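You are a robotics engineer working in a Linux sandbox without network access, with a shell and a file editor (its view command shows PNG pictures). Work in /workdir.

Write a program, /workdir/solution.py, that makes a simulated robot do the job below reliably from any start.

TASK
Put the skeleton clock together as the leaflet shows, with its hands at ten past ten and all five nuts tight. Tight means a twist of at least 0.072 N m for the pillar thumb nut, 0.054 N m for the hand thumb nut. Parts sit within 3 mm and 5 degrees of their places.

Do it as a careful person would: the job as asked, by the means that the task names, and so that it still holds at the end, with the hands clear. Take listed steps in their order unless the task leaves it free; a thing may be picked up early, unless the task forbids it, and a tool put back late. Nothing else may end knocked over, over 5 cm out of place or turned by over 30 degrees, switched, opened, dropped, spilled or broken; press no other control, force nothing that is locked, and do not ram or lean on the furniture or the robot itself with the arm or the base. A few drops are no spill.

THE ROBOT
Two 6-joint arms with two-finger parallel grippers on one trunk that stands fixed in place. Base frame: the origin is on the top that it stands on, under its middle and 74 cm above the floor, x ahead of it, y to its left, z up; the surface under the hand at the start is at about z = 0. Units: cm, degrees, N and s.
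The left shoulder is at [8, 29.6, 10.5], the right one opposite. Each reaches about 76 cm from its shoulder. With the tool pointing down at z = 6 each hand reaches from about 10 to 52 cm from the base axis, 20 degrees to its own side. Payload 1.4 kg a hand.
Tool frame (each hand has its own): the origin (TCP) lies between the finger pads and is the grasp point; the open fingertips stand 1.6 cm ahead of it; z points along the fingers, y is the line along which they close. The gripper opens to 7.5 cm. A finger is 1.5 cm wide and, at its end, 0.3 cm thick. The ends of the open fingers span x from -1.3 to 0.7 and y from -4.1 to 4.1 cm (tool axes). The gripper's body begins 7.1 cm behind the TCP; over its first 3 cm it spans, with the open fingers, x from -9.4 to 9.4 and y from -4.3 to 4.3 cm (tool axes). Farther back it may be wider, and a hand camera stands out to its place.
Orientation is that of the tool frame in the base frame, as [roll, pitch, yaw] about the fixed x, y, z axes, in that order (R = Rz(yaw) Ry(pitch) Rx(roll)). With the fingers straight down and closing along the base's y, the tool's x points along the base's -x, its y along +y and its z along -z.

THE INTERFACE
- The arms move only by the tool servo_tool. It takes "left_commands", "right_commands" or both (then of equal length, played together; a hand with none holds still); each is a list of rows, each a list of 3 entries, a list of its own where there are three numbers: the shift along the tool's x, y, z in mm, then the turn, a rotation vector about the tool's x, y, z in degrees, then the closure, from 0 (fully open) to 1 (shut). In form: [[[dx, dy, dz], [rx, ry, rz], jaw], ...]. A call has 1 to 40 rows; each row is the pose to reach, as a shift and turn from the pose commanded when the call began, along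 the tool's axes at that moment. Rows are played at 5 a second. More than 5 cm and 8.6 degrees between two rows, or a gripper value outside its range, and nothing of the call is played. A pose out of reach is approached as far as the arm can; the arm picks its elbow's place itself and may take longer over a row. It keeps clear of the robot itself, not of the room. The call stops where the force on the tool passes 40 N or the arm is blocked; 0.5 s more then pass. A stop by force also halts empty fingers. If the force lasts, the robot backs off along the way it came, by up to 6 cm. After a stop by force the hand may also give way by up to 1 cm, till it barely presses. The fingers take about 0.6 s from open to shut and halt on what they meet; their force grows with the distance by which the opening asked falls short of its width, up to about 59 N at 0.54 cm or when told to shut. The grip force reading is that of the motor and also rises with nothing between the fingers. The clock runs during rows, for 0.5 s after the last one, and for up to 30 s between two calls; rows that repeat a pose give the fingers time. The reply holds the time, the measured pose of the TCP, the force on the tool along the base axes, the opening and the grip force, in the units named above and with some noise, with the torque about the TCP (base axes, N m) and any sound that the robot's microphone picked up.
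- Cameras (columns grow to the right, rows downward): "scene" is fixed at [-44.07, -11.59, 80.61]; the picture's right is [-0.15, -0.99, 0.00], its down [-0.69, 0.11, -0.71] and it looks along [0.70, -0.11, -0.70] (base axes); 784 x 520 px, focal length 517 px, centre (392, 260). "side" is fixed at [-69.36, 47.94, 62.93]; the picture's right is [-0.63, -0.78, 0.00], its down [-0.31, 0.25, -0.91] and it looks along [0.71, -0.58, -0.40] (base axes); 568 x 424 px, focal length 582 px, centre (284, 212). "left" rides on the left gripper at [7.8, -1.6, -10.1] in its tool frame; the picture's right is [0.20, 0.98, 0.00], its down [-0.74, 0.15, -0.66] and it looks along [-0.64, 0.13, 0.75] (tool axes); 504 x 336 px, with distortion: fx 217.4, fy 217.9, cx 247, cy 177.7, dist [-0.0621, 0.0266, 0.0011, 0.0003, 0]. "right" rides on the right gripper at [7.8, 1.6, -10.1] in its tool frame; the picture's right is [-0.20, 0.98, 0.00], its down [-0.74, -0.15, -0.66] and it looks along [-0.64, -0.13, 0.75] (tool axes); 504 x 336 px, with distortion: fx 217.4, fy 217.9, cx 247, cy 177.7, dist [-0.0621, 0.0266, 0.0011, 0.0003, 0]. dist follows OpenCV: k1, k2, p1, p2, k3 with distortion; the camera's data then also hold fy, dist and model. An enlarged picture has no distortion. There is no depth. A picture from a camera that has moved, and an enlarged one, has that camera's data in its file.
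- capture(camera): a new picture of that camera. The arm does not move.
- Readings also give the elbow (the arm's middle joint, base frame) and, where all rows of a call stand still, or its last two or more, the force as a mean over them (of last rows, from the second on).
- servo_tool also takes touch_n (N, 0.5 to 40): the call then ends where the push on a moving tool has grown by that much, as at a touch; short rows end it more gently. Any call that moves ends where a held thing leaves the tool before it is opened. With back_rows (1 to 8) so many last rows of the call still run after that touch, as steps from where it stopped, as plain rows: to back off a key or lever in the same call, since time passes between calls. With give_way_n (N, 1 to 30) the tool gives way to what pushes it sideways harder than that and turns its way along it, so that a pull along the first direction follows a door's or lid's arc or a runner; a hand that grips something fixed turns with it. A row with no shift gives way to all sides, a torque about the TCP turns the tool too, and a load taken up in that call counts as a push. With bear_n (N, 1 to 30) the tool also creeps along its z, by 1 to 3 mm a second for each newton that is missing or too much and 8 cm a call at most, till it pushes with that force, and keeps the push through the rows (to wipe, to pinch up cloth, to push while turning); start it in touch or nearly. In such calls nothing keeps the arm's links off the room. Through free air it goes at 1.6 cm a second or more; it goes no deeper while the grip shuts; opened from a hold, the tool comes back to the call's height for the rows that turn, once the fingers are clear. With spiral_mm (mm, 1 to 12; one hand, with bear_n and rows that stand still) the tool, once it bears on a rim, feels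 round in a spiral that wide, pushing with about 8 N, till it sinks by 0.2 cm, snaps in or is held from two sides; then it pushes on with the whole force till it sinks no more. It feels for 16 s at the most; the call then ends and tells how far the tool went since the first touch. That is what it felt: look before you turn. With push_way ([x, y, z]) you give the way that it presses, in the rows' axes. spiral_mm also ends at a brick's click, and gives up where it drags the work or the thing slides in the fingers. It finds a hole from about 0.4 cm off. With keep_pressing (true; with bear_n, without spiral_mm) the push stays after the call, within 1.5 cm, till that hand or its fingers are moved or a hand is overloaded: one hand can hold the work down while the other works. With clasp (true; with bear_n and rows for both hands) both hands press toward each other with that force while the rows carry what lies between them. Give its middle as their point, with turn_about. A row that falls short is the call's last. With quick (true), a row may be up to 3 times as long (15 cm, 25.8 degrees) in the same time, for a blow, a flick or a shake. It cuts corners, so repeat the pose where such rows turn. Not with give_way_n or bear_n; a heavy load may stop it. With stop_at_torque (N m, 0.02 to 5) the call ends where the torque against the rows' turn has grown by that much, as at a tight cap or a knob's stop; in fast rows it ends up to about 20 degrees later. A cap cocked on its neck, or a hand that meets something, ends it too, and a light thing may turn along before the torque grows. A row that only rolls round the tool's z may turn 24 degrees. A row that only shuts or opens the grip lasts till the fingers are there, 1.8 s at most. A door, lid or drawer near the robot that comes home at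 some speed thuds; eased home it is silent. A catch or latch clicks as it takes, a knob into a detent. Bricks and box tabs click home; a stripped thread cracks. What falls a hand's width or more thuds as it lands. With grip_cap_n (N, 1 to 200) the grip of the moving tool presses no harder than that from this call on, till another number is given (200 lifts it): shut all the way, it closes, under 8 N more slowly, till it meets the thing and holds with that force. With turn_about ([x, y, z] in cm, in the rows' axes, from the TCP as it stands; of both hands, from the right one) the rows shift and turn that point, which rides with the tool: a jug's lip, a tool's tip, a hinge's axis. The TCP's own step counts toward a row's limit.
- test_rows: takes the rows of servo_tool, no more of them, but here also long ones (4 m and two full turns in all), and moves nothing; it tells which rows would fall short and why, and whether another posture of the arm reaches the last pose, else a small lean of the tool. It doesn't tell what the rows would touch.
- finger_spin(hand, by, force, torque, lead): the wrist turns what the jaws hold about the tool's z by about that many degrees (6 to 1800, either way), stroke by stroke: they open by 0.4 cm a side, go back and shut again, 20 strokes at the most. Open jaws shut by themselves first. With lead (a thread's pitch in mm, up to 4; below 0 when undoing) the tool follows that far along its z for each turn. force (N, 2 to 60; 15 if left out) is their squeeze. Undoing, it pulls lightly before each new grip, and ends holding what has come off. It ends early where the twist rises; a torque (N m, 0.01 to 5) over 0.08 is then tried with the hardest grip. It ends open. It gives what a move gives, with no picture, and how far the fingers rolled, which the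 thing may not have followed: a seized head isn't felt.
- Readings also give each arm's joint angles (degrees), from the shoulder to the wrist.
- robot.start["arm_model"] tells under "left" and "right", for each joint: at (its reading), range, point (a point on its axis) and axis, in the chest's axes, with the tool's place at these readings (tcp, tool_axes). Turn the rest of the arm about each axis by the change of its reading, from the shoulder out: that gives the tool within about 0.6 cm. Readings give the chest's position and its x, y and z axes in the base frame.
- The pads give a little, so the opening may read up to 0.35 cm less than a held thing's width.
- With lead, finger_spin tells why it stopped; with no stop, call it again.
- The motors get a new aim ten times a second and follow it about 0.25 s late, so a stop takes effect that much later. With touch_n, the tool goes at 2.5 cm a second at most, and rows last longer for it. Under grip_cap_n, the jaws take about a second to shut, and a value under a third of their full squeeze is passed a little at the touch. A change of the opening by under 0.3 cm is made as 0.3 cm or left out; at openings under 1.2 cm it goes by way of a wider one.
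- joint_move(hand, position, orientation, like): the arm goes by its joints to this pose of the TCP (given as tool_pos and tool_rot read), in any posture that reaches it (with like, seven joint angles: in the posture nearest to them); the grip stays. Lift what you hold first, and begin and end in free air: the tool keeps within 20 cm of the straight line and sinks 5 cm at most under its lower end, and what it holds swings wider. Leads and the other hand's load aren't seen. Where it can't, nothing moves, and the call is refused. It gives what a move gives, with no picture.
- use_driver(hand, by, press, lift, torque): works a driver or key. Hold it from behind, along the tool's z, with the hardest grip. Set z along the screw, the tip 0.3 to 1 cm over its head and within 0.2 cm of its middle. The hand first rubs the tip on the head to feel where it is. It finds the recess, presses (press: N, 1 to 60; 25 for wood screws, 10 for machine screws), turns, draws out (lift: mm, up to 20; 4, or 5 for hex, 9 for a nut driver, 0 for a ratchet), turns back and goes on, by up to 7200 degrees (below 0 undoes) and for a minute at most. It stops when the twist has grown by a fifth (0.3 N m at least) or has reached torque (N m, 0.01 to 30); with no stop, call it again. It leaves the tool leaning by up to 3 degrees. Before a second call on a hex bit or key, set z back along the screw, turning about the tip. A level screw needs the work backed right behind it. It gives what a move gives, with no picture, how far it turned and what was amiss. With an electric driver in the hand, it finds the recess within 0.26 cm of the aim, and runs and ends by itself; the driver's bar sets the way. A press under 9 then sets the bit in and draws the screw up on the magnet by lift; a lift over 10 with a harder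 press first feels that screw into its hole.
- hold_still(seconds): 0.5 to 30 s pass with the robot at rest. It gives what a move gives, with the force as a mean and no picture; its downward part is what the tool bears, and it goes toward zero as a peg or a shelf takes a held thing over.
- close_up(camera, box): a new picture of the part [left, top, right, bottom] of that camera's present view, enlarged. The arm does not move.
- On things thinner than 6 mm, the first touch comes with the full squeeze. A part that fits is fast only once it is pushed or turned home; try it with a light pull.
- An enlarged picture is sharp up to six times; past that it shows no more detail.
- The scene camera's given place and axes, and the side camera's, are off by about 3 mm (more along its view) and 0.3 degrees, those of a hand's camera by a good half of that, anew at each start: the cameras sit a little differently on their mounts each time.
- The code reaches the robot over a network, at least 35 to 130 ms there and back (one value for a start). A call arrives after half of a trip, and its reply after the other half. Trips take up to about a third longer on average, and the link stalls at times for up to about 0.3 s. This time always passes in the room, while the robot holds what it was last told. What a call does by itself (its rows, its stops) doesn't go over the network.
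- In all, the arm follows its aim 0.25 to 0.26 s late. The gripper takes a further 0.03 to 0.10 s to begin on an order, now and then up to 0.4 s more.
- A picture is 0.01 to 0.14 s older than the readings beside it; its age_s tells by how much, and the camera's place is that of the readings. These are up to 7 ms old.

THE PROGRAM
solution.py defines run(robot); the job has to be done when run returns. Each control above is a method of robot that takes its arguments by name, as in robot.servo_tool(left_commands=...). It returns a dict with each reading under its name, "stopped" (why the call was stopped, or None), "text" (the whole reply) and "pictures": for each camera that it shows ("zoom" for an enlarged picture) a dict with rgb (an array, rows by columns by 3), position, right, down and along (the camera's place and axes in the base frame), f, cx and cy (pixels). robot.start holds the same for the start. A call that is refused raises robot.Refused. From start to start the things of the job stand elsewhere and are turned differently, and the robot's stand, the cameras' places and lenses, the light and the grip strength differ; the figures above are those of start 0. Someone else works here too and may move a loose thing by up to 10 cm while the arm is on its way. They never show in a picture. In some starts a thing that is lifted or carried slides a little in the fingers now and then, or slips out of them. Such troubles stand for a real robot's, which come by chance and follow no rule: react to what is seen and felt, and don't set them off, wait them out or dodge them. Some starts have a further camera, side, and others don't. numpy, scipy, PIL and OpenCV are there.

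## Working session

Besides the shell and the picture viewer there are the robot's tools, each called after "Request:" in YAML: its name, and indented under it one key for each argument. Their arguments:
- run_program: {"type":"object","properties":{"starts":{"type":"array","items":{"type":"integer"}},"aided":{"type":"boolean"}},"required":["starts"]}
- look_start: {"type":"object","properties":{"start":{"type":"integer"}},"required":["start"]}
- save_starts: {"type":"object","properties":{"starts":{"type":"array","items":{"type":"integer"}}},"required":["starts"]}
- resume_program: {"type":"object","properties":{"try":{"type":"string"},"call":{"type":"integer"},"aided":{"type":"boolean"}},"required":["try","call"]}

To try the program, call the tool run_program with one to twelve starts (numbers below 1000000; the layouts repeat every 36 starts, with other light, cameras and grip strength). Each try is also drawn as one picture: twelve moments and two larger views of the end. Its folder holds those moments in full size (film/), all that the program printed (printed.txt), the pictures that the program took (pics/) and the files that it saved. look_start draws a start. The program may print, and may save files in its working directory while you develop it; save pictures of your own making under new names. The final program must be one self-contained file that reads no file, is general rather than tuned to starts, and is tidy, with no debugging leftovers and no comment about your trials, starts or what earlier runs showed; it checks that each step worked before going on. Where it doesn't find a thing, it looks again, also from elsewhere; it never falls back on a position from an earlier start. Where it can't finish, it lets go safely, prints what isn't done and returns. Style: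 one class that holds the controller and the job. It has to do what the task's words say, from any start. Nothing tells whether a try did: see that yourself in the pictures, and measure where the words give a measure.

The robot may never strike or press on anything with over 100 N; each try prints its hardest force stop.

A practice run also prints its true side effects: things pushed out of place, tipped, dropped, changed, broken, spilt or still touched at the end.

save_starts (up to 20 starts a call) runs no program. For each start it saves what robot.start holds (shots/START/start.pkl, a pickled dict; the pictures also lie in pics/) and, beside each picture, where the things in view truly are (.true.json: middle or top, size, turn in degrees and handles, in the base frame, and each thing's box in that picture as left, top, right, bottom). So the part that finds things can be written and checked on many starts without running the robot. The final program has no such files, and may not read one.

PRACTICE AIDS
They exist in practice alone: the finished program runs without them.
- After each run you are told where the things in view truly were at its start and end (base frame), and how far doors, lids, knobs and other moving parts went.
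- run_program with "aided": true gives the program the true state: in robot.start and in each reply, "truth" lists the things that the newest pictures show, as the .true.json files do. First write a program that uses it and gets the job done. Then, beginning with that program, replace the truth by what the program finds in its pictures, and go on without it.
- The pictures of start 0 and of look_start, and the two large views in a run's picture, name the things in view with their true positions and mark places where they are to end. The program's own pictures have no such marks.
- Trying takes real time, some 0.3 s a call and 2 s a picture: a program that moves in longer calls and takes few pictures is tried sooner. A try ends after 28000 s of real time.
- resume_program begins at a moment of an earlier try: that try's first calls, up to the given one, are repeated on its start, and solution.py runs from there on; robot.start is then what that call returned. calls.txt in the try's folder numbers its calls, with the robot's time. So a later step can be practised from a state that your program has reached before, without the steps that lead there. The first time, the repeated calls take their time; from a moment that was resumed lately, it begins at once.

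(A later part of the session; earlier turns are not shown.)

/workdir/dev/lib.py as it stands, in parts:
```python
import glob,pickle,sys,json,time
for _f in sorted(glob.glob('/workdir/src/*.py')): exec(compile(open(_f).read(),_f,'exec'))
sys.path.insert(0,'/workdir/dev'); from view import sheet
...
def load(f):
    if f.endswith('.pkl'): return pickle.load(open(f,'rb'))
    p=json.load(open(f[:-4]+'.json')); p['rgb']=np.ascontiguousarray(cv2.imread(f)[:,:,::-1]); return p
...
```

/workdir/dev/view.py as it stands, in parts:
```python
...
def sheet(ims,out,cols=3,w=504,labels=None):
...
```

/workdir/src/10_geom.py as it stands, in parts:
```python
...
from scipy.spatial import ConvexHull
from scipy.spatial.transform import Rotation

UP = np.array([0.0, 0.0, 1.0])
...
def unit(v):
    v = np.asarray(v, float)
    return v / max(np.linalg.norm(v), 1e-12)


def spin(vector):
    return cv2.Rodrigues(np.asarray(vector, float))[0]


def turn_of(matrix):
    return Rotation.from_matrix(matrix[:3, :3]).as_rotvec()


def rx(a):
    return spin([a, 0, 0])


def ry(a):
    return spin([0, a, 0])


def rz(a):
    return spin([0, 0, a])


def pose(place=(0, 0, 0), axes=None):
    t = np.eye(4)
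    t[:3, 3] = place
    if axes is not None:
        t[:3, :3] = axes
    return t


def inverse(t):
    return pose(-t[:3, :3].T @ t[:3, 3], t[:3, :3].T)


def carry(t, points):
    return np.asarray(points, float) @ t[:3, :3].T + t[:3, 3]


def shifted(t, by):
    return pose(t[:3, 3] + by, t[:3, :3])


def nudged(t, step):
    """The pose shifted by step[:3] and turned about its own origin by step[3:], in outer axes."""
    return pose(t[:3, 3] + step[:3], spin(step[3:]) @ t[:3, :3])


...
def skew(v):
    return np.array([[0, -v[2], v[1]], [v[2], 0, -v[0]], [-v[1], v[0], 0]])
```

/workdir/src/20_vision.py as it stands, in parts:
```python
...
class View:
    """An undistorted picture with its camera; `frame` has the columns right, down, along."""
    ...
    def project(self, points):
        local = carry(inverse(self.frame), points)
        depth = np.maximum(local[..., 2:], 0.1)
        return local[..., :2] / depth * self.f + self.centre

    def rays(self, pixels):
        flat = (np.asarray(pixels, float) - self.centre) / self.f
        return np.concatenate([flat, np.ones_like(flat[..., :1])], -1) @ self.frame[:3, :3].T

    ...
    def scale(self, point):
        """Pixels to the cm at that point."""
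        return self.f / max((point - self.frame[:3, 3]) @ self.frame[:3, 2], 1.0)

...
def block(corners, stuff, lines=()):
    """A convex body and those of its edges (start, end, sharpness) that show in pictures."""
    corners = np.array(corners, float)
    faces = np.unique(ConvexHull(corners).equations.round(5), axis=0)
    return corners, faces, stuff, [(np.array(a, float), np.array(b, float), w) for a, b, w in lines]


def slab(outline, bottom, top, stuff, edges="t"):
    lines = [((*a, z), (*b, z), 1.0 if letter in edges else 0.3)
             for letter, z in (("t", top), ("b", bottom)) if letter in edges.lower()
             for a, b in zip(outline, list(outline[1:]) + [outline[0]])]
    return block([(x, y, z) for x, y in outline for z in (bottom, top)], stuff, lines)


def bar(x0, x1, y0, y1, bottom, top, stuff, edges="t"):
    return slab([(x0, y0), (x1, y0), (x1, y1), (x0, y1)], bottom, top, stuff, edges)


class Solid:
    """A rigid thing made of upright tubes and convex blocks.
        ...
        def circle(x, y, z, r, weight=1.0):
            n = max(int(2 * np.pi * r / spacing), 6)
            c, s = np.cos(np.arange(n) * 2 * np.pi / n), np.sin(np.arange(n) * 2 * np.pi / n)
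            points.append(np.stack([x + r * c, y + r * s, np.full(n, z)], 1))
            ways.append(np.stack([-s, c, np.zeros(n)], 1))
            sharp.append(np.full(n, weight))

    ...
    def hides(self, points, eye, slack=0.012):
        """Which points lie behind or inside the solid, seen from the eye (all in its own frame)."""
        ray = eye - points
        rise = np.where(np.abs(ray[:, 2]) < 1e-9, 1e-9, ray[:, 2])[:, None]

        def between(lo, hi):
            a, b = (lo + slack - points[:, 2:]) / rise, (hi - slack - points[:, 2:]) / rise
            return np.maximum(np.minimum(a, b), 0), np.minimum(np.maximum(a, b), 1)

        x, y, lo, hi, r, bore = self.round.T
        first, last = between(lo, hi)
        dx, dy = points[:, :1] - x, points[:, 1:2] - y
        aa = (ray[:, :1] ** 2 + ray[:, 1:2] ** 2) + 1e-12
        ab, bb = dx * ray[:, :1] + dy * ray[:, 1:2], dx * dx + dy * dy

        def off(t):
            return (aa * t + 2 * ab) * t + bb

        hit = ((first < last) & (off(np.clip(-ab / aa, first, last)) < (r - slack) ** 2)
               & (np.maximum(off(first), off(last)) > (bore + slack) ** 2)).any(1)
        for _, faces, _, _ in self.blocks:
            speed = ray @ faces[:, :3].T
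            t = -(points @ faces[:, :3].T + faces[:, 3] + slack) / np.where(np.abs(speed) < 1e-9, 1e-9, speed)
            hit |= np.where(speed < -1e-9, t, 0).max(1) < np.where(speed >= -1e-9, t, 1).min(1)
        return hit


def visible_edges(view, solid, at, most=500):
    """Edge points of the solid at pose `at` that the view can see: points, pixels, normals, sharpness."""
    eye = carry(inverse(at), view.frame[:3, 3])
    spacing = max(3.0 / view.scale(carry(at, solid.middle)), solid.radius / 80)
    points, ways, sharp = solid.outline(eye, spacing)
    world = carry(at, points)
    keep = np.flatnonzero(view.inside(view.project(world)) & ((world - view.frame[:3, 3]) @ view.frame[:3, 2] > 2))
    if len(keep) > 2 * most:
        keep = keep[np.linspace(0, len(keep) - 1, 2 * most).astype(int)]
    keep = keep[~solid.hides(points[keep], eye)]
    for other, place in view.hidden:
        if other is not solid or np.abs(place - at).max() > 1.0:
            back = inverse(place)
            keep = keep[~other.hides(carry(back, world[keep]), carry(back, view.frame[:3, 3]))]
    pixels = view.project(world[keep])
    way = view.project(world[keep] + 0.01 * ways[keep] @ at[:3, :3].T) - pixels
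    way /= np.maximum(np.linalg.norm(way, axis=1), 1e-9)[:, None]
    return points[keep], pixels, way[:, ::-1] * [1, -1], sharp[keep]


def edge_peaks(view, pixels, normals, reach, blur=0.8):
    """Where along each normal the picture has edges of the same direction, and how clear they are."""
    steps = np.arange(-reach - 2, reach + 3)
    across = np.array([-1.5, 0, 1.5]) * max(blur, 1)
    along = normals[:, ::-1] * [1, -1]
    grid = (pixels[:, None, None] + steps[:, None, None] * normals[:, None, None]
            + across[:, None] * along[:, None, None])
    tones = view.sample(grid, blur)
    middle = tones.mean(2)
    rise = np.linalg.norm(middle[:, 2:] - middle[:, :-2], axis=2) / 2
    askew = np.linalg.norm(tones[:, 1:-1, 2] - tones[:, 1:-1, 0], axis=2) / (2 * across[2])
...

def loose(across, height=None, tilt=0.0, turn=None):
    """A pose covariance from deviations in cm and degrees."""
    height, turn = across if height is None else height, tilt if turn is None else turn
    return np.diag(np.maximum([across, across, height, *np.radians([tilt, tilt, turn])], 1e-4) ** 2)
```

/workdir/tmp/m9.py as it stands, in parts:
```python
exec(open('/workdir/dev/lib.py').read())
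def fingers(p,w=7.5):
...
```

```bash
cd /workdir; python3 tmp/m4.py; python3 - <<'E'
import pickle,numpy as np
np.set_printoptions(precision=2,suppress=True,linewidth=200)
log=pickle.load(open('/workdir/runs/006_start4/log.pkl','rb'))
for l in log[:22]: print(l['h'][0],'move',np.degrees(l['q1']-l['q0']),'lag',np.degrees(l['qs'][-1]-l['q1']),len(l['qs']))
st=pickle.load(open('/workdir/shots/4/start.pkl','rb')); p=st['pictures']['left']; print({k:v for k,v in p.items() if k!='rgb'})
E
```

```text
mount sd [0.027 0.039 0.016 0.084 0.071 0.124]
mount sd [0.014 0.047 0.014 0.068 0.057 0.16 ]
'' rms [0.055 0.051 0.04  0.273 0.224 0.188] [0.04  0.053 0.066 0.232 0.175 0.183] board [ 0.423 -0.06   0.575 -0.934]
    [-2.42 -0.84  2.99 -5.48  1.19  1.32 -0.08 -0.22 -1.11 -0.32 -0.08  0.05 -0.   -0.    0.   -0.   -0.   -0.    0.    0.   -0.   -0.   -0.   -0.  ]
    [ 1.09 -0.22  1.04 -1.53 -2.63 -3.85 -0.23 -0.01 -0.29 -0.05  0.35  0.01 -0.   -0.    0.   -0.   -0.   -0.    0.   -0.    0.    0.   -0.    0.  ]
'g' rms [0.051 0.056 0.04  0.296 0.18  0.189] [0.038 0.054 0.066 0.242 0.158 0.183] board [ 0.405 -0.068  0.45  -0.912]
    [-2.51 -0.84  2.23 -4.87  1.21  1.43 -0.08 -0.21 -0.64 -0.34 -0.07  0.04 -0.   -0.    0.   -0.    0.   -0.   -0.    0.36 -2.66 -2.   -1.   -0.  ]
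    [ 1.13 -0.32  1.32 -1.66 -2.65 -3.86 -0.23 -0.01 -0.23 -0.07  0.36  0.01 -0.   -0.    0.   -0.    0.   -0.   -0.   -0.1  -0.43  0.69 -0.23  0.  ]
'b' rms [0.052 0.043 0.039 0.267 0.135 0.098] [0.029 0.038 0.054 0.218 0.133 0.076] board [ 0.352 -0.067  0.632 -0.65 ]
    [-2.64 -0.65  2.65 -5.16  1.29  1.8  -0.04 -0.22 -1.1  -0.37 -0.17  0.04 -0.11 -0.29 -0.32 -0.29 -0.12 -0.15 -0.    0.   -0.    0.   -0.   -0.  ]
    [ 1.18 -0.22  0.81 -1.29 -2.64 -3.7  -0.19 -0.01 -0.23 -0.06  0.35  0.01 -0.1  -0.04  0.05  0.01 -0.04 -0.14  0.    0.    0.    0.   -0.    0.  ]
'bg' rms [0.05  0.041 0.04  0.278 0.132 0.097] [0.027 0.039 0.054 0.221 0.128 0.076] board [ 0.34  -0.054  0.49  -0.666]
    [-2.66 -0.69  2.54 -4.97  1.27  1.8  -0.05 -0.22 -0.87 -0.39 -0.14  0.04 -0.1  -0.29 -0.32 -0.29 -0.09 -0.15  0.    0.65 -2.43 -0.05 -0.71 -0.  ]
    [ 1.21 -0.27  1.2  -1.55 -2.65 -3.75 -0.19 -0.01 -0.24 -0.06  0.36  0.01 -0.1  -0.05  0.04  0.   -0.04 -0.13 -0.    0.31  0.67  0.81 -0.08  0.  ]
l move [-66.68  13.94 -11.68  12.72   3.81   8.59] lag [ 0.12  0.39 -0.82  0.75  0.64  0.54] 9
l move [  9.06   1.69  -2.66   2.59  -8.19 -24.12] lag [ 0.41  0.65 -0.83  0.77 -0.92 -1.05] 4
l move [-8.87 -0.95  1.41 -0.89  8.07  7.97] lag [-0.15 -1.11  0.71 -0.31  0.89  0.79] 3
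l move [ 15.57   1.23  -0.83   1.02 -14.21 -17.14] lag [ 0.02 -0.71  0.77 -0.19 -1.31 -1.03] 3
l move [-19.23  -5.08   6.56  -4.25  19.05 -19.74] lag [-0.12 -0.96  0.72 -0.42  0.88 -0.82] 7
l move [ 10.39   0.8   -0.71   0.65 -10.34  16.75] lag [ 0.3  -1.21 -0.52 -0.3  -0.84  0.51] 5
l move [-6.3  -2.16  1.04 -1.02  5.83 -3.08] lag [-0.47 -0.9   0.76 -0.6   1.   -0.31] 3
l move [-2.05  0.44 -0.48  0.21  1.95 14.92] lag [-0.54  1.05 -1.13  0.56  0.91  1.19] 3
l move [ 11.35   3.95  -4.67   3.   -10.83  -2.32] lag [ 0.06  1.06 -1.36  0.78 -0.96 -0.51] 3
l move [ -0.19   0.99  -1.32   1.87   0.86 -51.26] lag [-0.45  0.76 -0.92  0.39  0.5  -0.87] 8
l move [-8.54 -4.41  5.18 -4.6   7.33 51.23] lag [-0.5  -0.83  0.78 -0.56  0.76  1.07] 7
l move [-7.64  5.33 -4.77  3.47  7.48 21.63] lag [-0.19  0.85 -1.1   0.72  0.84  1.14] 3
l move [  1.54  -7.96  10.48  -6.92  -0.18 -62.34] lag [ 0.31 -0.83  0.52 -0.6   0.2  -1.15] 9
l move [ 13.01   3.18  -5.98   4.24 -11.82 -20.16] lag [ 0.04  1.05 -1.3   0.8  -0.85 -1.14] 3
l move [ 2.58  0.37 -0.49  0.43 -5.1  59.34] lag [ 0.45 -0.2  -0.36 -0.35 -0.68  1.1 ] 9
l move [ -9.12  -3.33   3.35  -2.43   9.87 -21.77] lag [-0.34 -1.14  1.1  -0.81  0.68 -0.87] 6
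l move [65.27 -6.57  5.14 -9.77 -2.36 39.85] lag [ 0.18 -1.04  1.19 -1.03 -0.83  1.06] 13
r move [ 54.49  18.03 -15.64  11.06  10.06 -26.2 ] lag [ 0.12  0.2  -0.08  0.4   0.58 -0.74] 9
r move [ 14.    -0.16  -1.26   2.7  -14.47  34.57] lag [ 0.21  0.68 -0.83  0.73 -0.83  0.85] 8
r move [-0.65  1.08 -0.23  0.96 -0.67 73.04] lag [-0.24  0.66 -0.61  0.44 -0.64  1.11] 10
r move [-1.69 -7.61  8.83 -6.01  0.32  4.79] lag [-0.3  -0.55  0.85 -1.    0.68  0.53] 2
r move [ -1.72   3.86  -4.93   3.04   3.19 -35.96] lag [-0.47  0.91 -1.23  0.83  0.87 -0.91] 6
{'position': array([32.12, 28.  , 21.71]), 'right': array([-0.21,  0.98, -0.01]), 'down': array([0.75, 0.16, 0.64]), 'along': array([ 0.63,  0.13, -0.77]), 'f': 217.4, 'cx': 247.0, 'cy': 177.7, 'fy': 217.9, 'dist': array([-0.06,  0.03,  0.  ,  0.  ,  0.  ]), 'model': 'radial', 'age_s': 0.027}
```

```bash
cd /workdir; python3 - <<'E'
import pickle,numpy as np
for s in (4,29):
  st=pickle.load(open(f'/workdir/shots/{s}/start.pkl','rb'))
  for h in('left','right'):
    m=st['arm_model'][h]; 
    print(h,type(m), m.keys() if isinstance(m,dict) else '')
    for j in m['joints']: print('  ',j)
    break
print(st.keys()); print(st['text'][:1500])
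E
sed -n 1,12p runs/006_start4/calls.txt | cut -c1-250; grep -i "short" runs/009_start29/printed.txt | head -5; tail -3 runs/009_start29/printed.txt
```

```text
left <class 'dict'> dict_keys(['at', 'range', 'point', 'axis', 'slides', 'tcp', 'tool_axes'])
1 1.1 s joint_move
2 2.3 s joint_move
3 4.7 s servo_tool
4 4.7 s close_up
5 6.1 s servo_tool
6 6.2 s close_up
7 7.3 s servo_tool
8 7.4 s close_up
9 8.5 s servo_tool
10 8.6 s close_up
11 10.6 s servo_tool
12 10.6 s close_up
1 0 0 [18] [  0.  -4.  46. -42.  -0.   0.] : the arm would meet the robot's body; short by 1.1 cm and 1.0 degrees; no clear posture r
1 20 0 [21] [  0. -18.  56. -59.  -0.   0.] : the arm would meet the robot's body; short by 3.8 cm and 2.0 degrees; no clear posture r
1 -15 0 [14] [  0.   3.  44. -32.  -0.   0.] : the arm would meet the robot's body; short by 2.7 cm and 4.0 degrees; no clear posture r
1 0 60 [10] [-17. -29.  63. -33.  -0. -43.] : the arm would meet the robot's body; short by 3.2 cm and 9.0 degrees; no clear posture r
1 0 90 [12] [-20. -29.  63. -33.  -0. -70.] : the arm would meet the robot's body; short by 0.6 cm and 3.0 degrees; no clear posture r
12 -15 90 [16] [-12. -10.  27.  -2.  -3. -78.] : joint 4 at its end (1 is at the shoulder); short by 0.7 cm and 6.0 degrees; no clear pos
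12 0 115 [12] [-21. -37.  41.  -4.  -0. -94.] : joint 4 at its end (1 is at the shoulder); short by 0.8 cm and 6.0 degrees; no clear pos
every row is in reachTraceback (most recent call last):
  File "<stdin>", line 7, in <module>
KeyError: 'joints'
```

```bash
cd /workdir; python3 - <<'E'
import pickle,numpy as np
st=pickle.load(open(f'/workdir/shots/4/start.pkl','rb'))
m=st['arm_model']['left']
for k,v in m.items(): print(k,np.array(v).round(2).tolist())
print(st.keys())
print(set(str(np.round(pickle.load(open(f'/workdir/shots/{s}/start.pkl','rb'))['arm_model'][h]['point'][0],1)) for s in range(36) for h in('left','right')))
E
```

```text
at [0.53, 25.12, 0.0, 76.33, 79.33, 89.32, 0.74]
range [[-148.0, 173.0], [-88.0, 118.0], [0.0, 0.0], [2.0, 175.0], [-88.0, 88.0], [2.0, 178.0], [-118.0, 118.0]]
point [[6.0, 30.0, -4.09], [8.0, 29.98, 0.0], [8.0, 29.98, 0.0], [19.21, 29.88, 23.91], [44.41, 29.65, 24.92], [48.26, 29.61, 17.47], [44.26, 29.61, 14.0]]
axis [[0.0, 0.0, -1.0], [0.01, 1.0, 0.0], [0.0, 0.0, 0.0], [0.01, 1.0, 0.0], [0.01, 1.0, 0.0], [1.0, -0.01, -0.01], [0.01, 0.01, 1.0]]Traceback (most recent call last):
  File "<stdin>", line 4, in <module>
numpy._core._exceptions._UFuncOutputCastingError: Cannot cast ufunc 'multiply' output from dtype('float64') to dtype('bool') with casting rule 'same_kind'
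```

```bash
cd /workdir; python3 - <<'E'
s=open('src/10_geom.py').read()
s=s.replace('''def rx(a):
    return spin([a, 0, 0])


def ry(a):
    return spin([0, a, 0])


def rz(a):
    return spin([0, 0, a])


def pose(place=(0, 0, 0), axes=None):
    t = np.eye(4)
    t[:3, 3] = place
    if axes is not None:
        t[:3, :3] = axes
    return t
''','''def about(axis, angle):
    """The turn about a coordinate axis; an array of angles gives an array of turns."""
    i, j = (axis + 1) % 3, (axis + 2) % 3
    turn = np.zeros(np.shape(angle) + (3, 3))
    turn[..., axis, axis] = 1
    turn[..., i, i] = turn[..., j, j] = np.cos(angle)
    turn[..., j, i], turn[..., i, j] = np.sin(angle), -np.sin(angle)
    return turn


def rx(angle):
    return about(0, angle)


def ry(angle):
    return about(1, angle)


def rz(angle):
    return about(2, angle)


def pose(place=(0, 0, 0), axes=np.eye(3)):
    t = np.zeros(np.broadcast_shapes(np.shape(place)[:-1], axes.shape[:-2]) + (4, 4))
    t[..., :3, :3], t[..., :3, 3], t[..., 3, 3] = axes, place, 1
    return t
''').replace('''def inverse(t):
    return pose(-t[:3, :3].T @ t[:3, 3], t[:3, :3].T)


def carry(t, points):
    return np.asarray(points, float) @ t[:3, :3].T + t[:3, 3]


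def shifted(t, by):
    return pose(t[:3, 3] + by, t[:3, :3])
''','''def inverse(t):
    return np.linalg.inv(t)


def carry(t, points):
    moved = np.asarray(points, float) @ np.swapaxes(t[..., :3, :3], -1, -2)
    return moved + (t[..., None, :3, 3] if t.ndim > 2 and np.ndim(points) > 1 else t[..., :3, 3])


def shifted(t, by):
    return pose(t[..., :3, 3] + by, t[..., :3, :3])
''')
s+='''

def loose(across, height=None, tilt=0.0, turn=None):
    """A pose covariance from deviations in cm and degrees."""
    height, turn = across if height is None else height, tilt if turn is None else turn
    return np.diag(np.maximum([across, across, height, *np.radians([tilt, tilt, turn])], 1e-4) ** 2)


def passed_on(spread, pivot, at):
    """The covariance of pose `at`, given that of a frame `pivot` (in its own axes) to which it is tied."""
    link = np.kron(np.eye(2), pivot[:3, :3])
    link[:3, 3:] = -skew(at[:3, 3] - pivot[:3, 3]) @ pivot[:3, :3]
    return link @ spread @ link.T
'''
open('src/10_geom.py','w').write(s)
s=open('src/20_vision.py').read()
s=s[:s.index('\n\ndef loose(')]
s=s.replace('''        return hit


def visible_edges''','''        return hit

    def distance(self, points):
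        """How far each point (in the solid's own frame) lies outside it."""
        x, y, lo, hi, r, bore = self.round.T
        out = np.hypot(points[:, :1] - x, points[:, 1:2] - y)
        out = np.maximum(out - r, np.where(bore > 2, bore - out, -1))
        over = np.maximum(lo - points[:, 2:], points[:, 2:] - hi)
        near = (np.hypot(np.maximum(out, 0), np.maximum(over, 0)) + np.minimum(np.maximum(out, over), 0))
        near = near.min(1, initial=99.0)
        for _, faces, _, _ in self.blocks:
            near = np.minimum(near, (points @ faces[:, :3].T + faces[:, 3]).max(1))
        return near


class Balls:
    """A rough body made of spheres, in the base frame."""

    def __init__(self, centres, radii):
        self.centres, self.radii = centres, radii
        self.middle = centres.mean(0)
        self.radius = (np.linalg.norm(centres - self.middle, axis=1) + radii).max()

    def hides(self, points, eye):
        ray, off = eye - points, self.centres - points[:, None]
        share = np.clip(np.einsum("nk,nmk->nm", ray, off) / (ray ** 2).sum(1)[:, None], 0, 1)
        return (np.linalg.norm(off - share[..., None] * ray[:, None], axis=2) < self.radii).any(1)

    def distance(self, points):
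        return (cdist(points, self.centres) - self.radii).min(1)


def visible_edges''')
open('src/20_vision.py','w').write(s)
s=open('src/10_geom.py').read().replace("from scipy.spatial.transform","from scipy.spatial.distance import cdist\nfrom scipy.spatial.transform")
open('src/10_geom.py','w').write(s)
E
cat > src/30_shapes.py <<'E'


# ---------------------------------------------------------------- the kit and its surroundings

def tube(bottom, top, radius, stuff, edges, bore=0.0, at=(0.0, 0.0)):
    return (*at, bottom, top, radius, bore, stuff, edges)


def mirrored(half):
    return list(half) + [(-x, y) for x, y in reversed(half)]


def wheel(level, radius, inner, stuff, height, pinion):
    """A spoked wheel with a pinion on a steel tube that ends in a hub."""
    return Solid([tube(0, level, 0.49, "steel", "bs"), tube(pinion, pinion + 0.55, 0.66, "steel", "TB"),
                  tube(level, level + 0.18, radius, stuff, "TBh", inner),
                  tube(level - 0.05, height, 0.6, "steel", "tsh", 0.24)])


def clock_hand(collar, bore, neck, spade, tip):
    """A collar with a blade along y; neck, spade and tip are (half width, y) of the blade."""
    return Solid([tube(0, 0.8, collar, "black", "tbsh", bore)],
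                 [slab(mirrored([(0.19, collar - 0.05), neck]), 0, 0.08, "black"),
                  slab(mirrored([neck, spade, tip]), 0, 0.08, "black")])


def thumb_nut(radius, height, stuff):
    return Solid([tube(0, height - 0.08, radius, stuff, "Tbs"),
                  tube(height - 0.08, height, radius - 0.08, stuff, "Th", 0.26)])


PILLARS = [(-6.2, -4.2), (6.2, -4.2), (5.0, 4.2), (-5.0, 4.2)]
PINS = {"barrel": (-3.23, -0.79), "copper": (2.72, 1.31), "anchor": (-1.70, 3.33), "escape": (0.90, 3.33)}
DIAL_PINS = [(-4.4, -1.4), (4.4, -1.4), (0.0, 4.3)]
MINUTE_PIN = (1.96, -1.4)
WASHER, PILLAR_TOP, PIN_TOP, STUD_TOP, ARBOR_TOP = 2.25, 6.75, 4.8, 7.9, 12.35

BOARD = Solid(
    [tube(2.1, PILLAR_TOP, 0.42, "brass", "tbs", at=p) for p in PILLARS]
    + [tube(PILLAR_TOP, STUD_TOP, 0.21, "steel", "Tbs", at=p) for p in PILLARS]
    + [tube(2.1, WASHER, 0.51, "steel", "t", at=p) for p in [(0, 0), *PINS.values()]]
    + [tube(WASHER, PIN_TOP, 0.2, "steel", "Tbs", at=p) for p in PINS.values()]
    + [tube(WASHER, ARBOR_TOP, 0.2, "steel", "Tbs")],
    [slab(mirrored([(6.97, -7.42), (8.92, -5.47), (8.92, 5.47), (6.97, 7.42)]), 0.05, 1.75, "wood", "TB"),
     slab(mirrored([(7.2, -5.2), (7.2, -2.0), (5.8, 5.4)]), 1.75, 2.1, "brass"),
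     bar(-1.71, 1.71, -6.8, -5.77, 1.75, 1.8, "brass")])

BARREL = Solid([tube(0, 0.33, 2.77, "brass", "TB"), tube(0.33, 1.72, 2.29, "brass", "Tbs"),
                tube(1.72, 2.8, 0.6, "brass", "tbsh", 0.24)])
LARGE_WHEEL = wheel(2.12, 2.46, 1.97, "brass", 3.5, 0.0)
COPPER_WHEEL = wheel(2.62, 2.16, 1.67, "copper", 3.8, 2.0)
ESCAPE_WHEEL = wheel(3.12, 1.47, 1.07, "steel", 4.3, 2.5)
ANCHOR = Solid(
    [tube(0, 3.05, 0.49, "steel", "bs"), tube(3.05, 4.3, 0.6, "steel", "tsh", 0.24)],
    [slab([(x, side * y) for x, y in outline], 3.11, 3.35, "blue", "tb") for side in (1, -1) for outline in
     ([(0.25, 0.6), (1.09, 1.64), (1.3, 1.31), (0.45, 0.27)], [(1.09, 1.64), (1.5, 1.64), (1.65, 1.25), (1.3, 1.31)])])
PLATE = Solid(
    [tube(0.3, 1.22, 0.69, "brass", "tbsh", 0.27), tube(0.3, 1.22, 0.44, "brass", "tbs", at=MINUTE_PIN),
     tube(1.22, 2.26, 0.2, "steel", "Ts", at=MINUTE_PIN)]
    + [tube(0.3, 1.17, 0.2, "steel", "Tbs", at=p) for p in DIAL_PINS]
    + [tube(0.29, 0.3, 0.3, "hole", "t", at=p) for p in PILLARS],
    [bar(-6.9, 6.9, -4.9, -3.5, 0.05, 0.29, "brass", "tB"), bar(-5.7, 5.7, 3.5, 4.9, 0.05, 0.29, "brass", "tB"),
     bar(-0.8, 0.8, -3.5, 3.5, 0.05, 0.29, "brass", "tB")]
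    + [bar(side * x0, side * x1, y0, y1, 0.05, 0.29, "brass", "tB") for side in (1, -1)
       for x0, x1, y0, y1 in ((5.0, 5.7, -3.5, 3.5), (0.8, 5.0, -2.0, -0.8))])
CANNON = Solid([tube(0, 0.45, 0.7, "steel", "TB"), tube(0.45, 2.72, 0.43, "steel", "tbsh", 0.24)])
MINUTE_WHEEL = Solid([tube(0, 0.2, 1.79, "brass", "TBh", 1.265), tube(0, 1.3, 0.67, "steel", "Tsh", 0.24)])
HOUR_WHEEL = Solid([tube(0, 0.2, 1.86, "brass", "TBh", 1.36), tube(0, 1.4, 0.84, "brass", "tbs"),
                    tube(1.4, 2.2, 0.64, "brass", "Tsh", 0.45)])
DIAL = Solid([tube(1.7, 2.48, 5.78, "brass", "Tbs", 3.4), tube(2.48, 2.5, 5.68, "paper", "th", 3.46)]
             + [tube(0, 1.7, 0.52, "brass", "bs", at=p) for p in DIAL_PINS])
HOUR_HAND = clock_hand(0.94, 0.67, (0.14, 2.59), (0.43, 2.91), (0.06, 3.89))
MINUTE_HAND = clock_hand(0.69, 0.24, (0.12, 3.72), (0.25, 4.0), (0.03, 5.41))
PILLAR_NUT = thumb_nut(0.79, 0.9, "brass")
HAND_NUT = thumb_nut(0.63, 1.0, "steel")

LEAFLET_FACE = [(-21.2, -9.65, 0.25), (21.2, -9.65, 0.25), (21.2, 5.5, 26.2), (-21.2, 5.5, 26.2)]
LEAFLET = Solid([], [block(LEAFLET_FACE + [(x, y + 0.3, z - 0.2) for x, y, z in LEAFLET_FACE], "paper",
                           [(LEAFLET_FACE[i - 1], LEAFLET_FACE[i], 1.0) for i in range(4)])])
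PEG_BOARD = Solid([tube(1.0, 1.8, 0.15, "steel", "", at=(7.6 * i, 7.2 * j)) for i in (-1, 0, 1) for j in (-1, 0, 1)],
                  [bar(-11.5, 11.5, -10.8, 10.8, 0, 1.0, "wood", "tB")])


class Thing:
    """A shape and the belief about where it is."""

    def __init__(self, name, solid):
        self.name, self.solid = name, solid
        self.at, self.spread = None, None


class Part(Thing):
    """A part of the kit.

    `seat` is its place on the backboard and `entry` how high above that it comes free of its pin.
    `hold` is (width, lowest height for the fingertips) where it is gripped; `bearing` is the turn
    about the pin that it needs, if any, and `twist` the torque that makes a nut tight.
    """

    def __init__(self, name, solid, seat, entry, hold, bearing=None, twist=None):
        super().__init__(name, solid)
        self.seat = pose(seat, rz(np.radians(bearing or 0.0)))
        self.entry, (self.width, self.low) = entry, hold
        self.keyed, self.twist = bearing is not None, twist
        self.seated = False


def kit():
    """The parts in the leaflet's order."""
    plate, pin, arbor = PILLAR_TOP + 0.3, PIN_TOP + 0.15, ARBOR_TOP + 0.35
    bush = PILLAR_TOP + 1.22

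    def part(name, solid, place, level, top, hold, **more):
        return Part(name, solid, (*place, level), top - level, hold, **more)

    return [
        part("barrel", BARREL, PINS["barrel"], WASHER, pin, (1.2, 1.8)),
        part("large wheel", LARGE_WHEEL, (0, 0), WASHER, arbor, (1.2, 2.3)),
        part("copper wheel", COPPER_WHEEL, PINS["copper"], WASHER, pin, (1.2, 2.8)),
        part("anchor", ANCHOR, PINS["anchor"], WASHER, pin, (1.2, 3.35), bearing=0),
        part("escape wheel", ESCAPE_WHEEL, PINS["escape"], WASHER, pin, (1.2, 3.3)),
        part("front plate", PLATE, (0, 0), PILLAR_TOP, arbor, (1.4, 0.3), bearing=0),
        *[part(f"pillar nut {i + 1}", PILLAR_NUT, p, plate, STUD_TOP + 0.15, (1.6, 0.0), twist=0.072)
          for i, p in enumerate(PILLARS)],
        part("minute wheel", MINUTE_WHEEL, MINUTE_PIN, bush, PILLAR_TOP + 2.4, (1.2, 0.2)),
        part("cannon pinion", CANNON, (0, 0), bush, arbor, (0.86, 1.6)),
        part("hour wheel", HOUR_WHEEL, (0, 0), bush + 0.5, arbor, (1.7, 0.4)),
        part("dial", DIAL, (0, 0), plate, PILLAR_TOP + 1.3, (2.4, 1.5), bearing=0),
        part("hour hand", HOUR_HAND, (0, 0), bush + 1.9, arbor, (1.9, 0.0), bearing=55),
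        part("minute hand", MINUTE_HAND, (0, 0), bush + 2.7, arbor, (1.4, 0.0), bearing=-60),
        part("hand nut", HAND_NUT, (0, 0), bush + 3.5, arbor, (1.3, 0.0), twist=0.054),
    ]
E
cat > src/40_arm.py <<'E'


# ---------------------------------------------------------------- the arms

FLIP = np.diag([-1.0, 1.0, -1.0])
UPPER_ARM, FOREARM, WRIST, REACH = 26.4, np.array([24.5, 0, 6.0]), 7.4, np.array([-4.4, 0, -16.625])
LOWEST, HIGHEST = np.radians([[-145, -86, -74, -170, -86, -116], [145, 116, 83, -3.5, 86, 116]])
TIP = 1.6


def fingers(width):
    """Both fingers at that opening, in the tool's frame."""
    blocks = []
    for side in (1, -1):
        tip, knee, root = [[(x, side * (width / 2 + y), z) for x, y in ((0.66, inner), (0.66, outer), (far, outer), (far, inner))]
                           for z, inner, outer, far in ((1.46, 0, 0.26, -0.54), (-1.18, 0.08, 0.73, -2.85), (-5.6, 0.38, 2.57, -6.86))]
        blocks.append(block(tip + knee, "robot", [(tip[1], knee[1], 1), (tip[3], knee[3], 1), (tip[0], tip[3], 1), (tip[0], tip[1], 1)]))
        blocks.append(block(knee + root, "robot", [(knee[1], root[1], 1), (knee[3], np.add(knee[3], root[3]) / 2, 1)]))
    return Solid([], blocks)


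def gripper_balls(width, camera):
    """Spheres (x, y, z, radius) that fill the gripper, in the tool's frame."""
    balls = [(-4.4, 0, -12, 3.2), (-4.4, 0, -16.5, 3.2), (8.5, camera[1], -11.5, 2.0),
             (5, camera[1], -12.5, 1.3), (1.5, camera[1], -12.5, 1.3)]
    for x in (-8.3, -5.7, -3.1, -0.6):
        balls += [(x, y, -8.5, 1.6) for y in (-3, 0, 3)] + [(x, side * (width / 2 + 1.2), -6.6, 1.5) for side in (1, -1)]
    for z in (1.45, 1.0, 0.5, 0.0, -0.6, -1.2, -1.9, -2.7, -3.6, -4.7):
        r = np.interp(-z, [-1.45, 1.2, 5.6], [0.15, 0.37, 1.25])
        far = np.interp(-z, [-1.6, 3.8, 5.6], [-0.6, -5.5, -9.5]) + r
        balls += [(x, side * (width / 2 + r), z, r) for side in (1, -1) for x in (0.66 - r, (0.66 - r + far) / 2, far)]
    return np.array(balls)


class Arm:
    """One arm's geometry and state. Joint angles are true ones, unless they are called read or aimed."""

    def __init__(self, name, start):
        self.name = name
        self.base = np.array(start["arm_model"][name]["point"][0]) * [1, 1, 0] + np.array(start["chest position"]) * UP
        self.offset, self.shift = np.zeros(6), np.zeros(6)
        self.mount = inverse(told_pose(start, name)) @ View(start["pictures"][name]).told
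        self.band = np.radians([[0.45, 1.05, 1.1, 0.8, 0.9, 1.05]] * 2)
        self.read = self.aim = self.solve(told_pose(start, name))
        self.width = self.opening = start[name + "_width"]
        self.held = None

    @property
    def joints(self):
        return self.read + self.offset

    @property
    def tool(self):
        return self.place(self.joints)

    def camera(self, joints):
        return self.place(joints) @ nudged(self.mount, self.shift)

    def links(self, joints):
        """Shoulder, elbow, end of the forearm, the wrist's frame before its roll, and the tool's pose."""
        yaw, (upper, fore, wrist) = rz(joints[..., 0]), np.moveaxis(np.cumsum(joints[..., 1:4], -1), -1, 0)
        shoulder = self.base + 2 * yaw[..., 0]
        elbow = shoulder + UPPER_ARM * (yaw @ ry(upper))[..., 2]
        end = elbow + yaw @ ry(fore) @ FOREARM
        axes = yaw @ ry(wrist)
        hand = pose(end - WRIST * axes[..., 2], axes @ rx(joints[..., 4]))
        axes = hand[..., :3, :3] @ rz(joints[..., 5])
        return shoulder, elbow, end, hand, pose(hand[..., :3, 3] + axes @ REACH, axes @ FLIP)

    def place(self, joints):
        return self.links(joints)[-1]

    def solve(self, tool):
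        """The joint angles for tool poses; NaN where they are out of reach."""
        axes = tool[..., :3, :3] @ FLIP
        x, y, z = np.moveaxis(tool[..., :3, 3] - axes @ REACH - self.base, -1, 0)
        yaw = np.arctan2(y, x)
        m = rz(-yaw) @ axes
        pitch = np.arctan2(m[..., 0, 2], m[..., 2, 2])
        out, up, fore = np.hypot(x, y) - 2 + WRIST * np.sin(pitch), z + WRIST * np.cos(pitch), np.linalg.norm(FOREARM)
        bend = (out ** 2 + up ** 2 - UPPER_ARM ** 2 - fore ** 2) / (2 * UPPER_ARM * fore)
        bend = np.arccos(np.where(np.abs(bend) <= 1, bend, np.nan))
        upper = np.arctan2(out, up) - np.arctan2(fore * np.sin(bend), UPPER_ARM + fore * np.cos(bend))
        elbow = bend - np.arctan2(FOREARM[0], FOREARM[2])
        return np.stack([yaw, upper, elbow, pitch - upper - elbow, -np.arcsin(np.clip(m[..., 1, 2], -1, 1)),
                         np.arctan2(m[..., 1, 0], m[..., 1, 1])], -1)

    def slack(self, joints):
        """How far (degrees) the nearest joint is from its end; negative beyond it."""
        read = joints - self.offset
        room = np.minimum(read - LOWEST, HIGHEST - read).min(-1)
        return np.degrees(np.nan_to_num(room, nan=-1.0))

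    def balls(self, joints, width):
        """Centres and radii of spheres that fill the arm; the gripper's come first."""
        shoulder, elbow, end, hand, tool = self.links(joints)
        grip = gripper_balls(width, self.mount[:3, 3])
        wrist = carry(hand, [(0, 0, 0), (5.3, 0, 0), (2.5, 4, 6), (2.5, -4, 6)])
        limbs = np.stack([a + (b - a) * share for a, b in ((end, elbow), (elbow, shoulder))
                          for share in np.arange(5) / 5], -2)
        return (np.concatenate([carry(tool, grip[:, :3]), wrist, limbs], -2),
                np.concatenate([grip[:, 3], [3.5, 3.7, 4, 4], [4.5] * 5, [6, 5.5, 4.5, 4.5, 4.5]]))


def told_pose(reply, name):
    return pose(reply[name + "_tool_pos"], Rotation.from_euler("xyz", reply[name + "_tool_rot"], degrees=True).as_matrix())
E
python3 - <<'E'
s=open('/workdir/dev/lib.py').read()
s=s.replace("for _f in sorted(glob.glob('/workdir/src/*.py')): exec(compile(open(_f).read(),_f,'exec'))","_src=''.join(open(_f).read() for _f in sorted(glob.glob('/workdir/src/*.py'))); open('/workdir/tmp/all.py','w').write(_src); exec(compile(_src,'/workdir/tmp/all.py','exec'))")
open('/workdir/dev/lib.py','w').write(s)
E
cat > tmp/t1.py <<'E'
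exec(open('/workdir/dev/lib.py').read())
ims=[]
for s in (0,10,17,32):
    st=pickle.load(open(f'shots/{s}/start.pkl','rb')); v=View(st['pictures']['scene']); im=v.rgb.copy()
    for h in('left','right'):
        a=Arm(h,st); C,r=a.balls(a.joints,7.5); print(a.base,np.degrees(a.joints),len(r),np.abs(a.tool-told_pose(st,h)).max())
        for c,x in zip(C,r): cv2.circle(im,tuple(v.project(c).astype(int).tolist()),int(x*v.scale(c)),(255,0,255),1)
    for z in range(0,80,5): cv2.circle(im,tuple(v.project([0,0,z]).astype(int).tolist()),2,(255,255,0),-1)
    ims.append(im)
sheet(ims,'tmp/a.png',2,784)
print(a.balls(np.stack([a.joints]*3),2)[0].shape, a.solve(a.place(np.stack([a.joints]*3))).shape)
E
python3 tmp/t1.py
```

```text
[ 6.   30.   10.53] [-11.551   3.986  10.45  -13.844  -0.624  10.951] 99 5.329070518200751e-15
[  6.   -30.    10.53] [-62.429  22.19  -10.341 -11.786  -0.535  61.43 ] 99 3.552713678800501e-15
[ 6.   30.   10.51] [ -0.571  25.413 -16.294  -8.53   -0.709   0.871] 99 7.105427357601002e-15
[  6.   -30.    10.51] [  0.391  26.27  -17.888  -7.077   0.691   0.409] 99 5.329070518200751e-15
[ 6.   30.   10.51] [ -0.497  25.209 -14.435  -9.984  -0.711   0.797] 99 7.105427357601002e-15
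[  6.   -30.    10.51] [  0.447  25.522 -16.437  -8.291   0.609  -0.647] 99 3.552713678800501e-15
[ 6.   30.   10.51] [ -0.528  25.122 -14.146 -10.286  -0.71    0.828] 99 8.881784197001252e-15
[  6.   -30.    10.51] [  0.46   25.64  -16.624  -8.421   0.507  -0.66 ] 99 1.2434497875801753e-14
(3, 99, 3) (3, 6)
```

View /workdir/tmp/a.png

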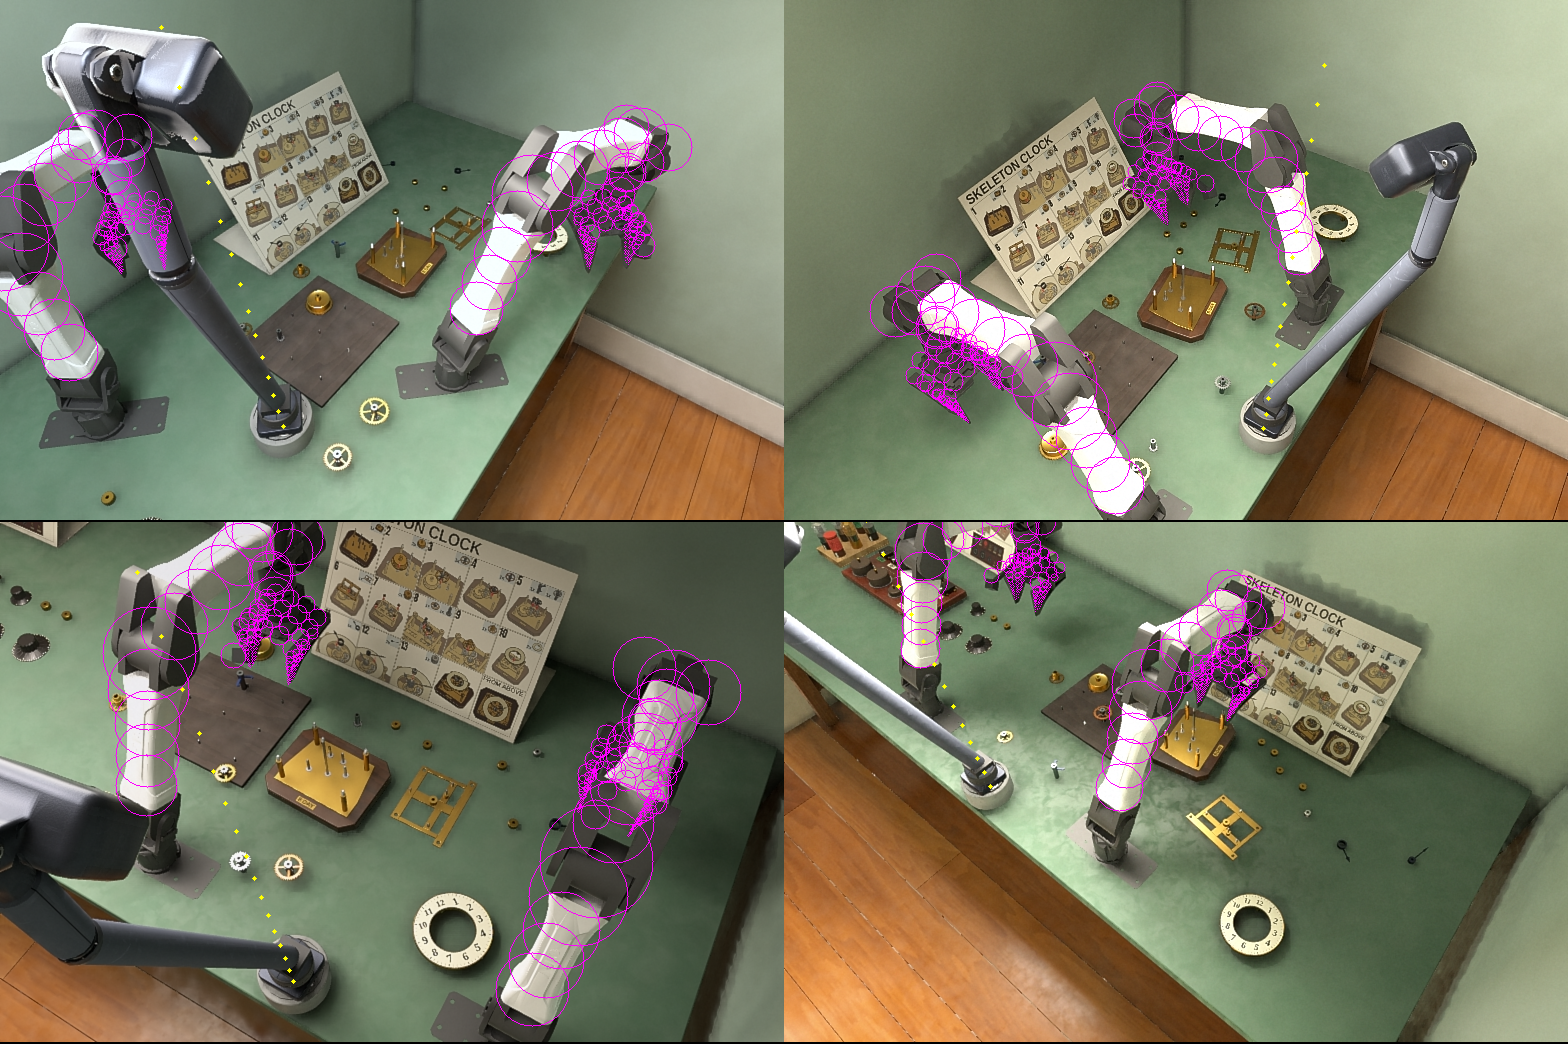

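```bash
cd /workdir; cat > tmp/t2.py <<'E'
exec(open('/workdir/dev/lib.py').read())
V={s:View(load(f'shots/{s}/pics/000_scene.png')) for s in(0,10,17,32)}
def tri(d):
    A=0;b=0
    for s,p in d.items():
        r=unit(V[s].rays(p)); M=np.eye(3)-np.outer(r,r); A=A+M; b=b+M@V[s].frame[:3,3]
    x=np.linalg.solve(A,b); print(x,[np.round(V[s].project(x)-p) for s,p in d.items()])
tri({0:(176,272),10:(636,258),17:(78,412)}); tri({0:(95,70),10:(672,152)}); tri({0:(185,95),10:(622,168),17:(60,305)}); tri({0:(280,415),10:(484,418),17:(292,442),32:(203,258)})
print([V[s].scale(np.array([0,0,5.])) for s in V])
E
python3 tmp/t2.py
```

```text
[-15.88    0.057  54.119] [array([-4., -6.]), array([-3.,  0.]), array([-1., 10.])]
[-16.206  -0.655  69.251] [array([ 3., -9.]), array([1., 4.])]
[-11.57  -1.86  65.14] [array([-23.,  -3.]), array([ 4., -2.]), array([23.,  6.])]
[ 0.142 -0.056  3.593] [array([0., 0.]), array([-3., -0.]), array([-0.,  9.]), array([ 0., -3.])]
[np.float64(6.238940484925117), np.float64(5.570377851952853), np.float64(7.248308198505319), np.float64(4.782116717459169)]
```

```bash
cd /workdir; cat > src/50_control.py <<'E'


# ---------------------------------------------------------------- the controller and the job

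class Trouble(Exception):
    """A step did not work out."""


class ClockMaker:
    def __init__(self, robot):
        self.robot = robot
        self.arms = [Arm(name, robot.start) for name in ("left", "right")]
        self.reply = robot.start
        self.random = np.random.default_rng(0)
        self.board = Thing("backboard", BOARD)
        self.leaflet = Thing("leaflet", LEAFLET)
        self.peg_board = Thing("peg board", PEG_BOARD)
        self.parts = kit()

    # ------------------------------------------------------------ joint control

    def call(self, control, **arguments):
        self.reply = getattr(self.robot, control)(**arguments)
        for arm in self.arms:
            if arm.name + "_tool_pos" in self.reply:
                arm.read = arm.solve(told_pose(self.reply, arm.name))
                arm.width = self.reply[arm.name + "_width"]
        return self.reply

    def take_aim(self, arm):
        """Make the commanded pose a known one: the one the arm is in."""
        told, aim = self.reply, arm.read
        self.call("joint_move", hand=arm.name, position=list(told[arm.name + "_tool_pos"]),
                  orientation=list(told[arm.name + "_tool_rot"]))
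        arm.aim = aim

    def play(self, arm, aims, **options):
        """Command these read joint angles one row after another; True unless the robot stopped."""
        rows = [arm.aim]
        for aim in aims:
            step = gap(arm.place(rows[-1]), arm.place(aim))
            count = int(max(np.linalg.norm(step[:3]) / 4.6, np.degrees(np.linalg.norm(step[3:])) / 8.0)) + 1
            rows += list(np.linspace(rows[-1], aim, count + 1)[1:])
        for first in range(1, len(rows), 40):
            steps = inverse(arm.place(arm.aim)) @ arm.place(np.array(rows[first:first + 40]))
            commands = [[(10 * s[:3, 3]).tolist(), np.degrees(turn_of(s)).tolist(), 1 - arm.opening / 7.5] for s in steps]
            reply = self.call("servo_tool", **{arm.name + "_commands": commands}, **options)
            arm.aim = rows[first + len(steps) - 1]
            if reply["stopped"]:
                arm.aim = arm.read
                return False
        return True

    def drive(self, arm, route, pace=3.2, rest=1, **options):
        """Go through these joint angles, `pace` cm to the row, each joint's aim ahead by its dead band."""
        route = np.array([arm.joints, *route]) - arm.offset
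        tools = arm.place(route)
        lengths = [max(np.linalg.norm(g[:3]), 28 * np.linalg.norm(g[3:]), 20 * np.abs(b - a).max(), 1e-6)
                   for g, a, b in zip(map(gap, tools, tools[1:]), route, route[1:])]
        marks = np.concatenate([[0], np.cumsum(lengths)])
        count = int(marks[-1] / pace) + 1
        speeds = np.minimum(np.minimum(np.arange(1, count + 4) / 2, np.arange(count + 3, 0, -1) ** 1.5 / 8), 1)
        speeds = speeds if count > 1 else np.ones(1)
        places = np.concatenate([[0], np.cumsum(speeds)]) / speeds.sum() * marks[-1]
        reads = np.stack([np.interp(places, marks, joint) for joint in route.T], 1)
        ways = np.diff(reads, axis=0)
        ways = np.sign(ways) * (np.abs(ways) > np.radians(0.012) / len(ways))
        leads = ways * np.where(ways > 0, arm.band[0], arm.band[1])
        aims = np.vstack([reads[0] + 0.7 * leads[0], reads[1:] + leads, np.tile(reads[-1] + leads[-1], (rest, 1))])
        before = arm.read
        done = self.play(arm, np.clip(aims, LOWEST - 0.025, HIGHEST + 0.025), **options)
        if done and marks[-1] < 1.5:
            short = (reads[-1] - arm.read) * ways[-1]
            stuck = (short > 0) & (np.abs(arm.read - before) < np.radians(0.02))
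            arm.band += [ways[-1] > 0, ways[-1] < 0] * np.clip(0.6 * short + np.radians(0.03) * stuck, -0.004, 0.004)
        return done
E
cat > dev/mk.sh <<'E'
#!/bin/bash
cd /workdir; cat src/*.py "$@" > solution.py
E
chmod +x dev/mk.sh
cat > dev/e6.py <<'E'
import pickle
def run(robot):
    np.set_printoptions(precision=3,suppress=True,linewidth=200)
    c=ClockMaker(robot); a=c.arms[0]; c.take_aim(a); L=[]
    for P,pit,yaw in (([33,32,13],10,0),([46,42,12],15,60)):
        T=pose(P,rz(np.radians(yaw))@ry(-np.radians(pit))@FLIP)
        c.drive(a,[a.solve(T)]); print('big',gap(a.tool,T)*[1,1,1,57,57,57],c.reply['time'])
        for k in range(8):
            G=nudged(T,c.random.normal(size=6)*[.15,.15,.15,.005,.005,.005]); es=[]
            for it in range(4):
                q0=a.read; c.drive(a,[a.solve(G)],pace=.5); e=gap(a.tool,G); es.append(np.linalg.norm(e[:3]))
                L.append(dict(q0=q0,goal=a.solve(G),aim=a.aim,q1=a.read,J=c.reply['left_joint angles']))
            q1=a.read; p1=a.tool; c.call('hold_still',seconds=2.0)
            print(np.round(es,3),'rot',np.degrees(np.linalg.norm(e[3:])).round(2),'creep',np.linalg.norm(gap(p1,a.tool)[:3]).round(3),'band',np.degrees(a.band).round(2).ravel())
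    pickle.dump(L,open('L.pkl','wb')); print(c.reply['text'])
E
dev/mk.sh dev/e6.py
```

```text
(no output)
```

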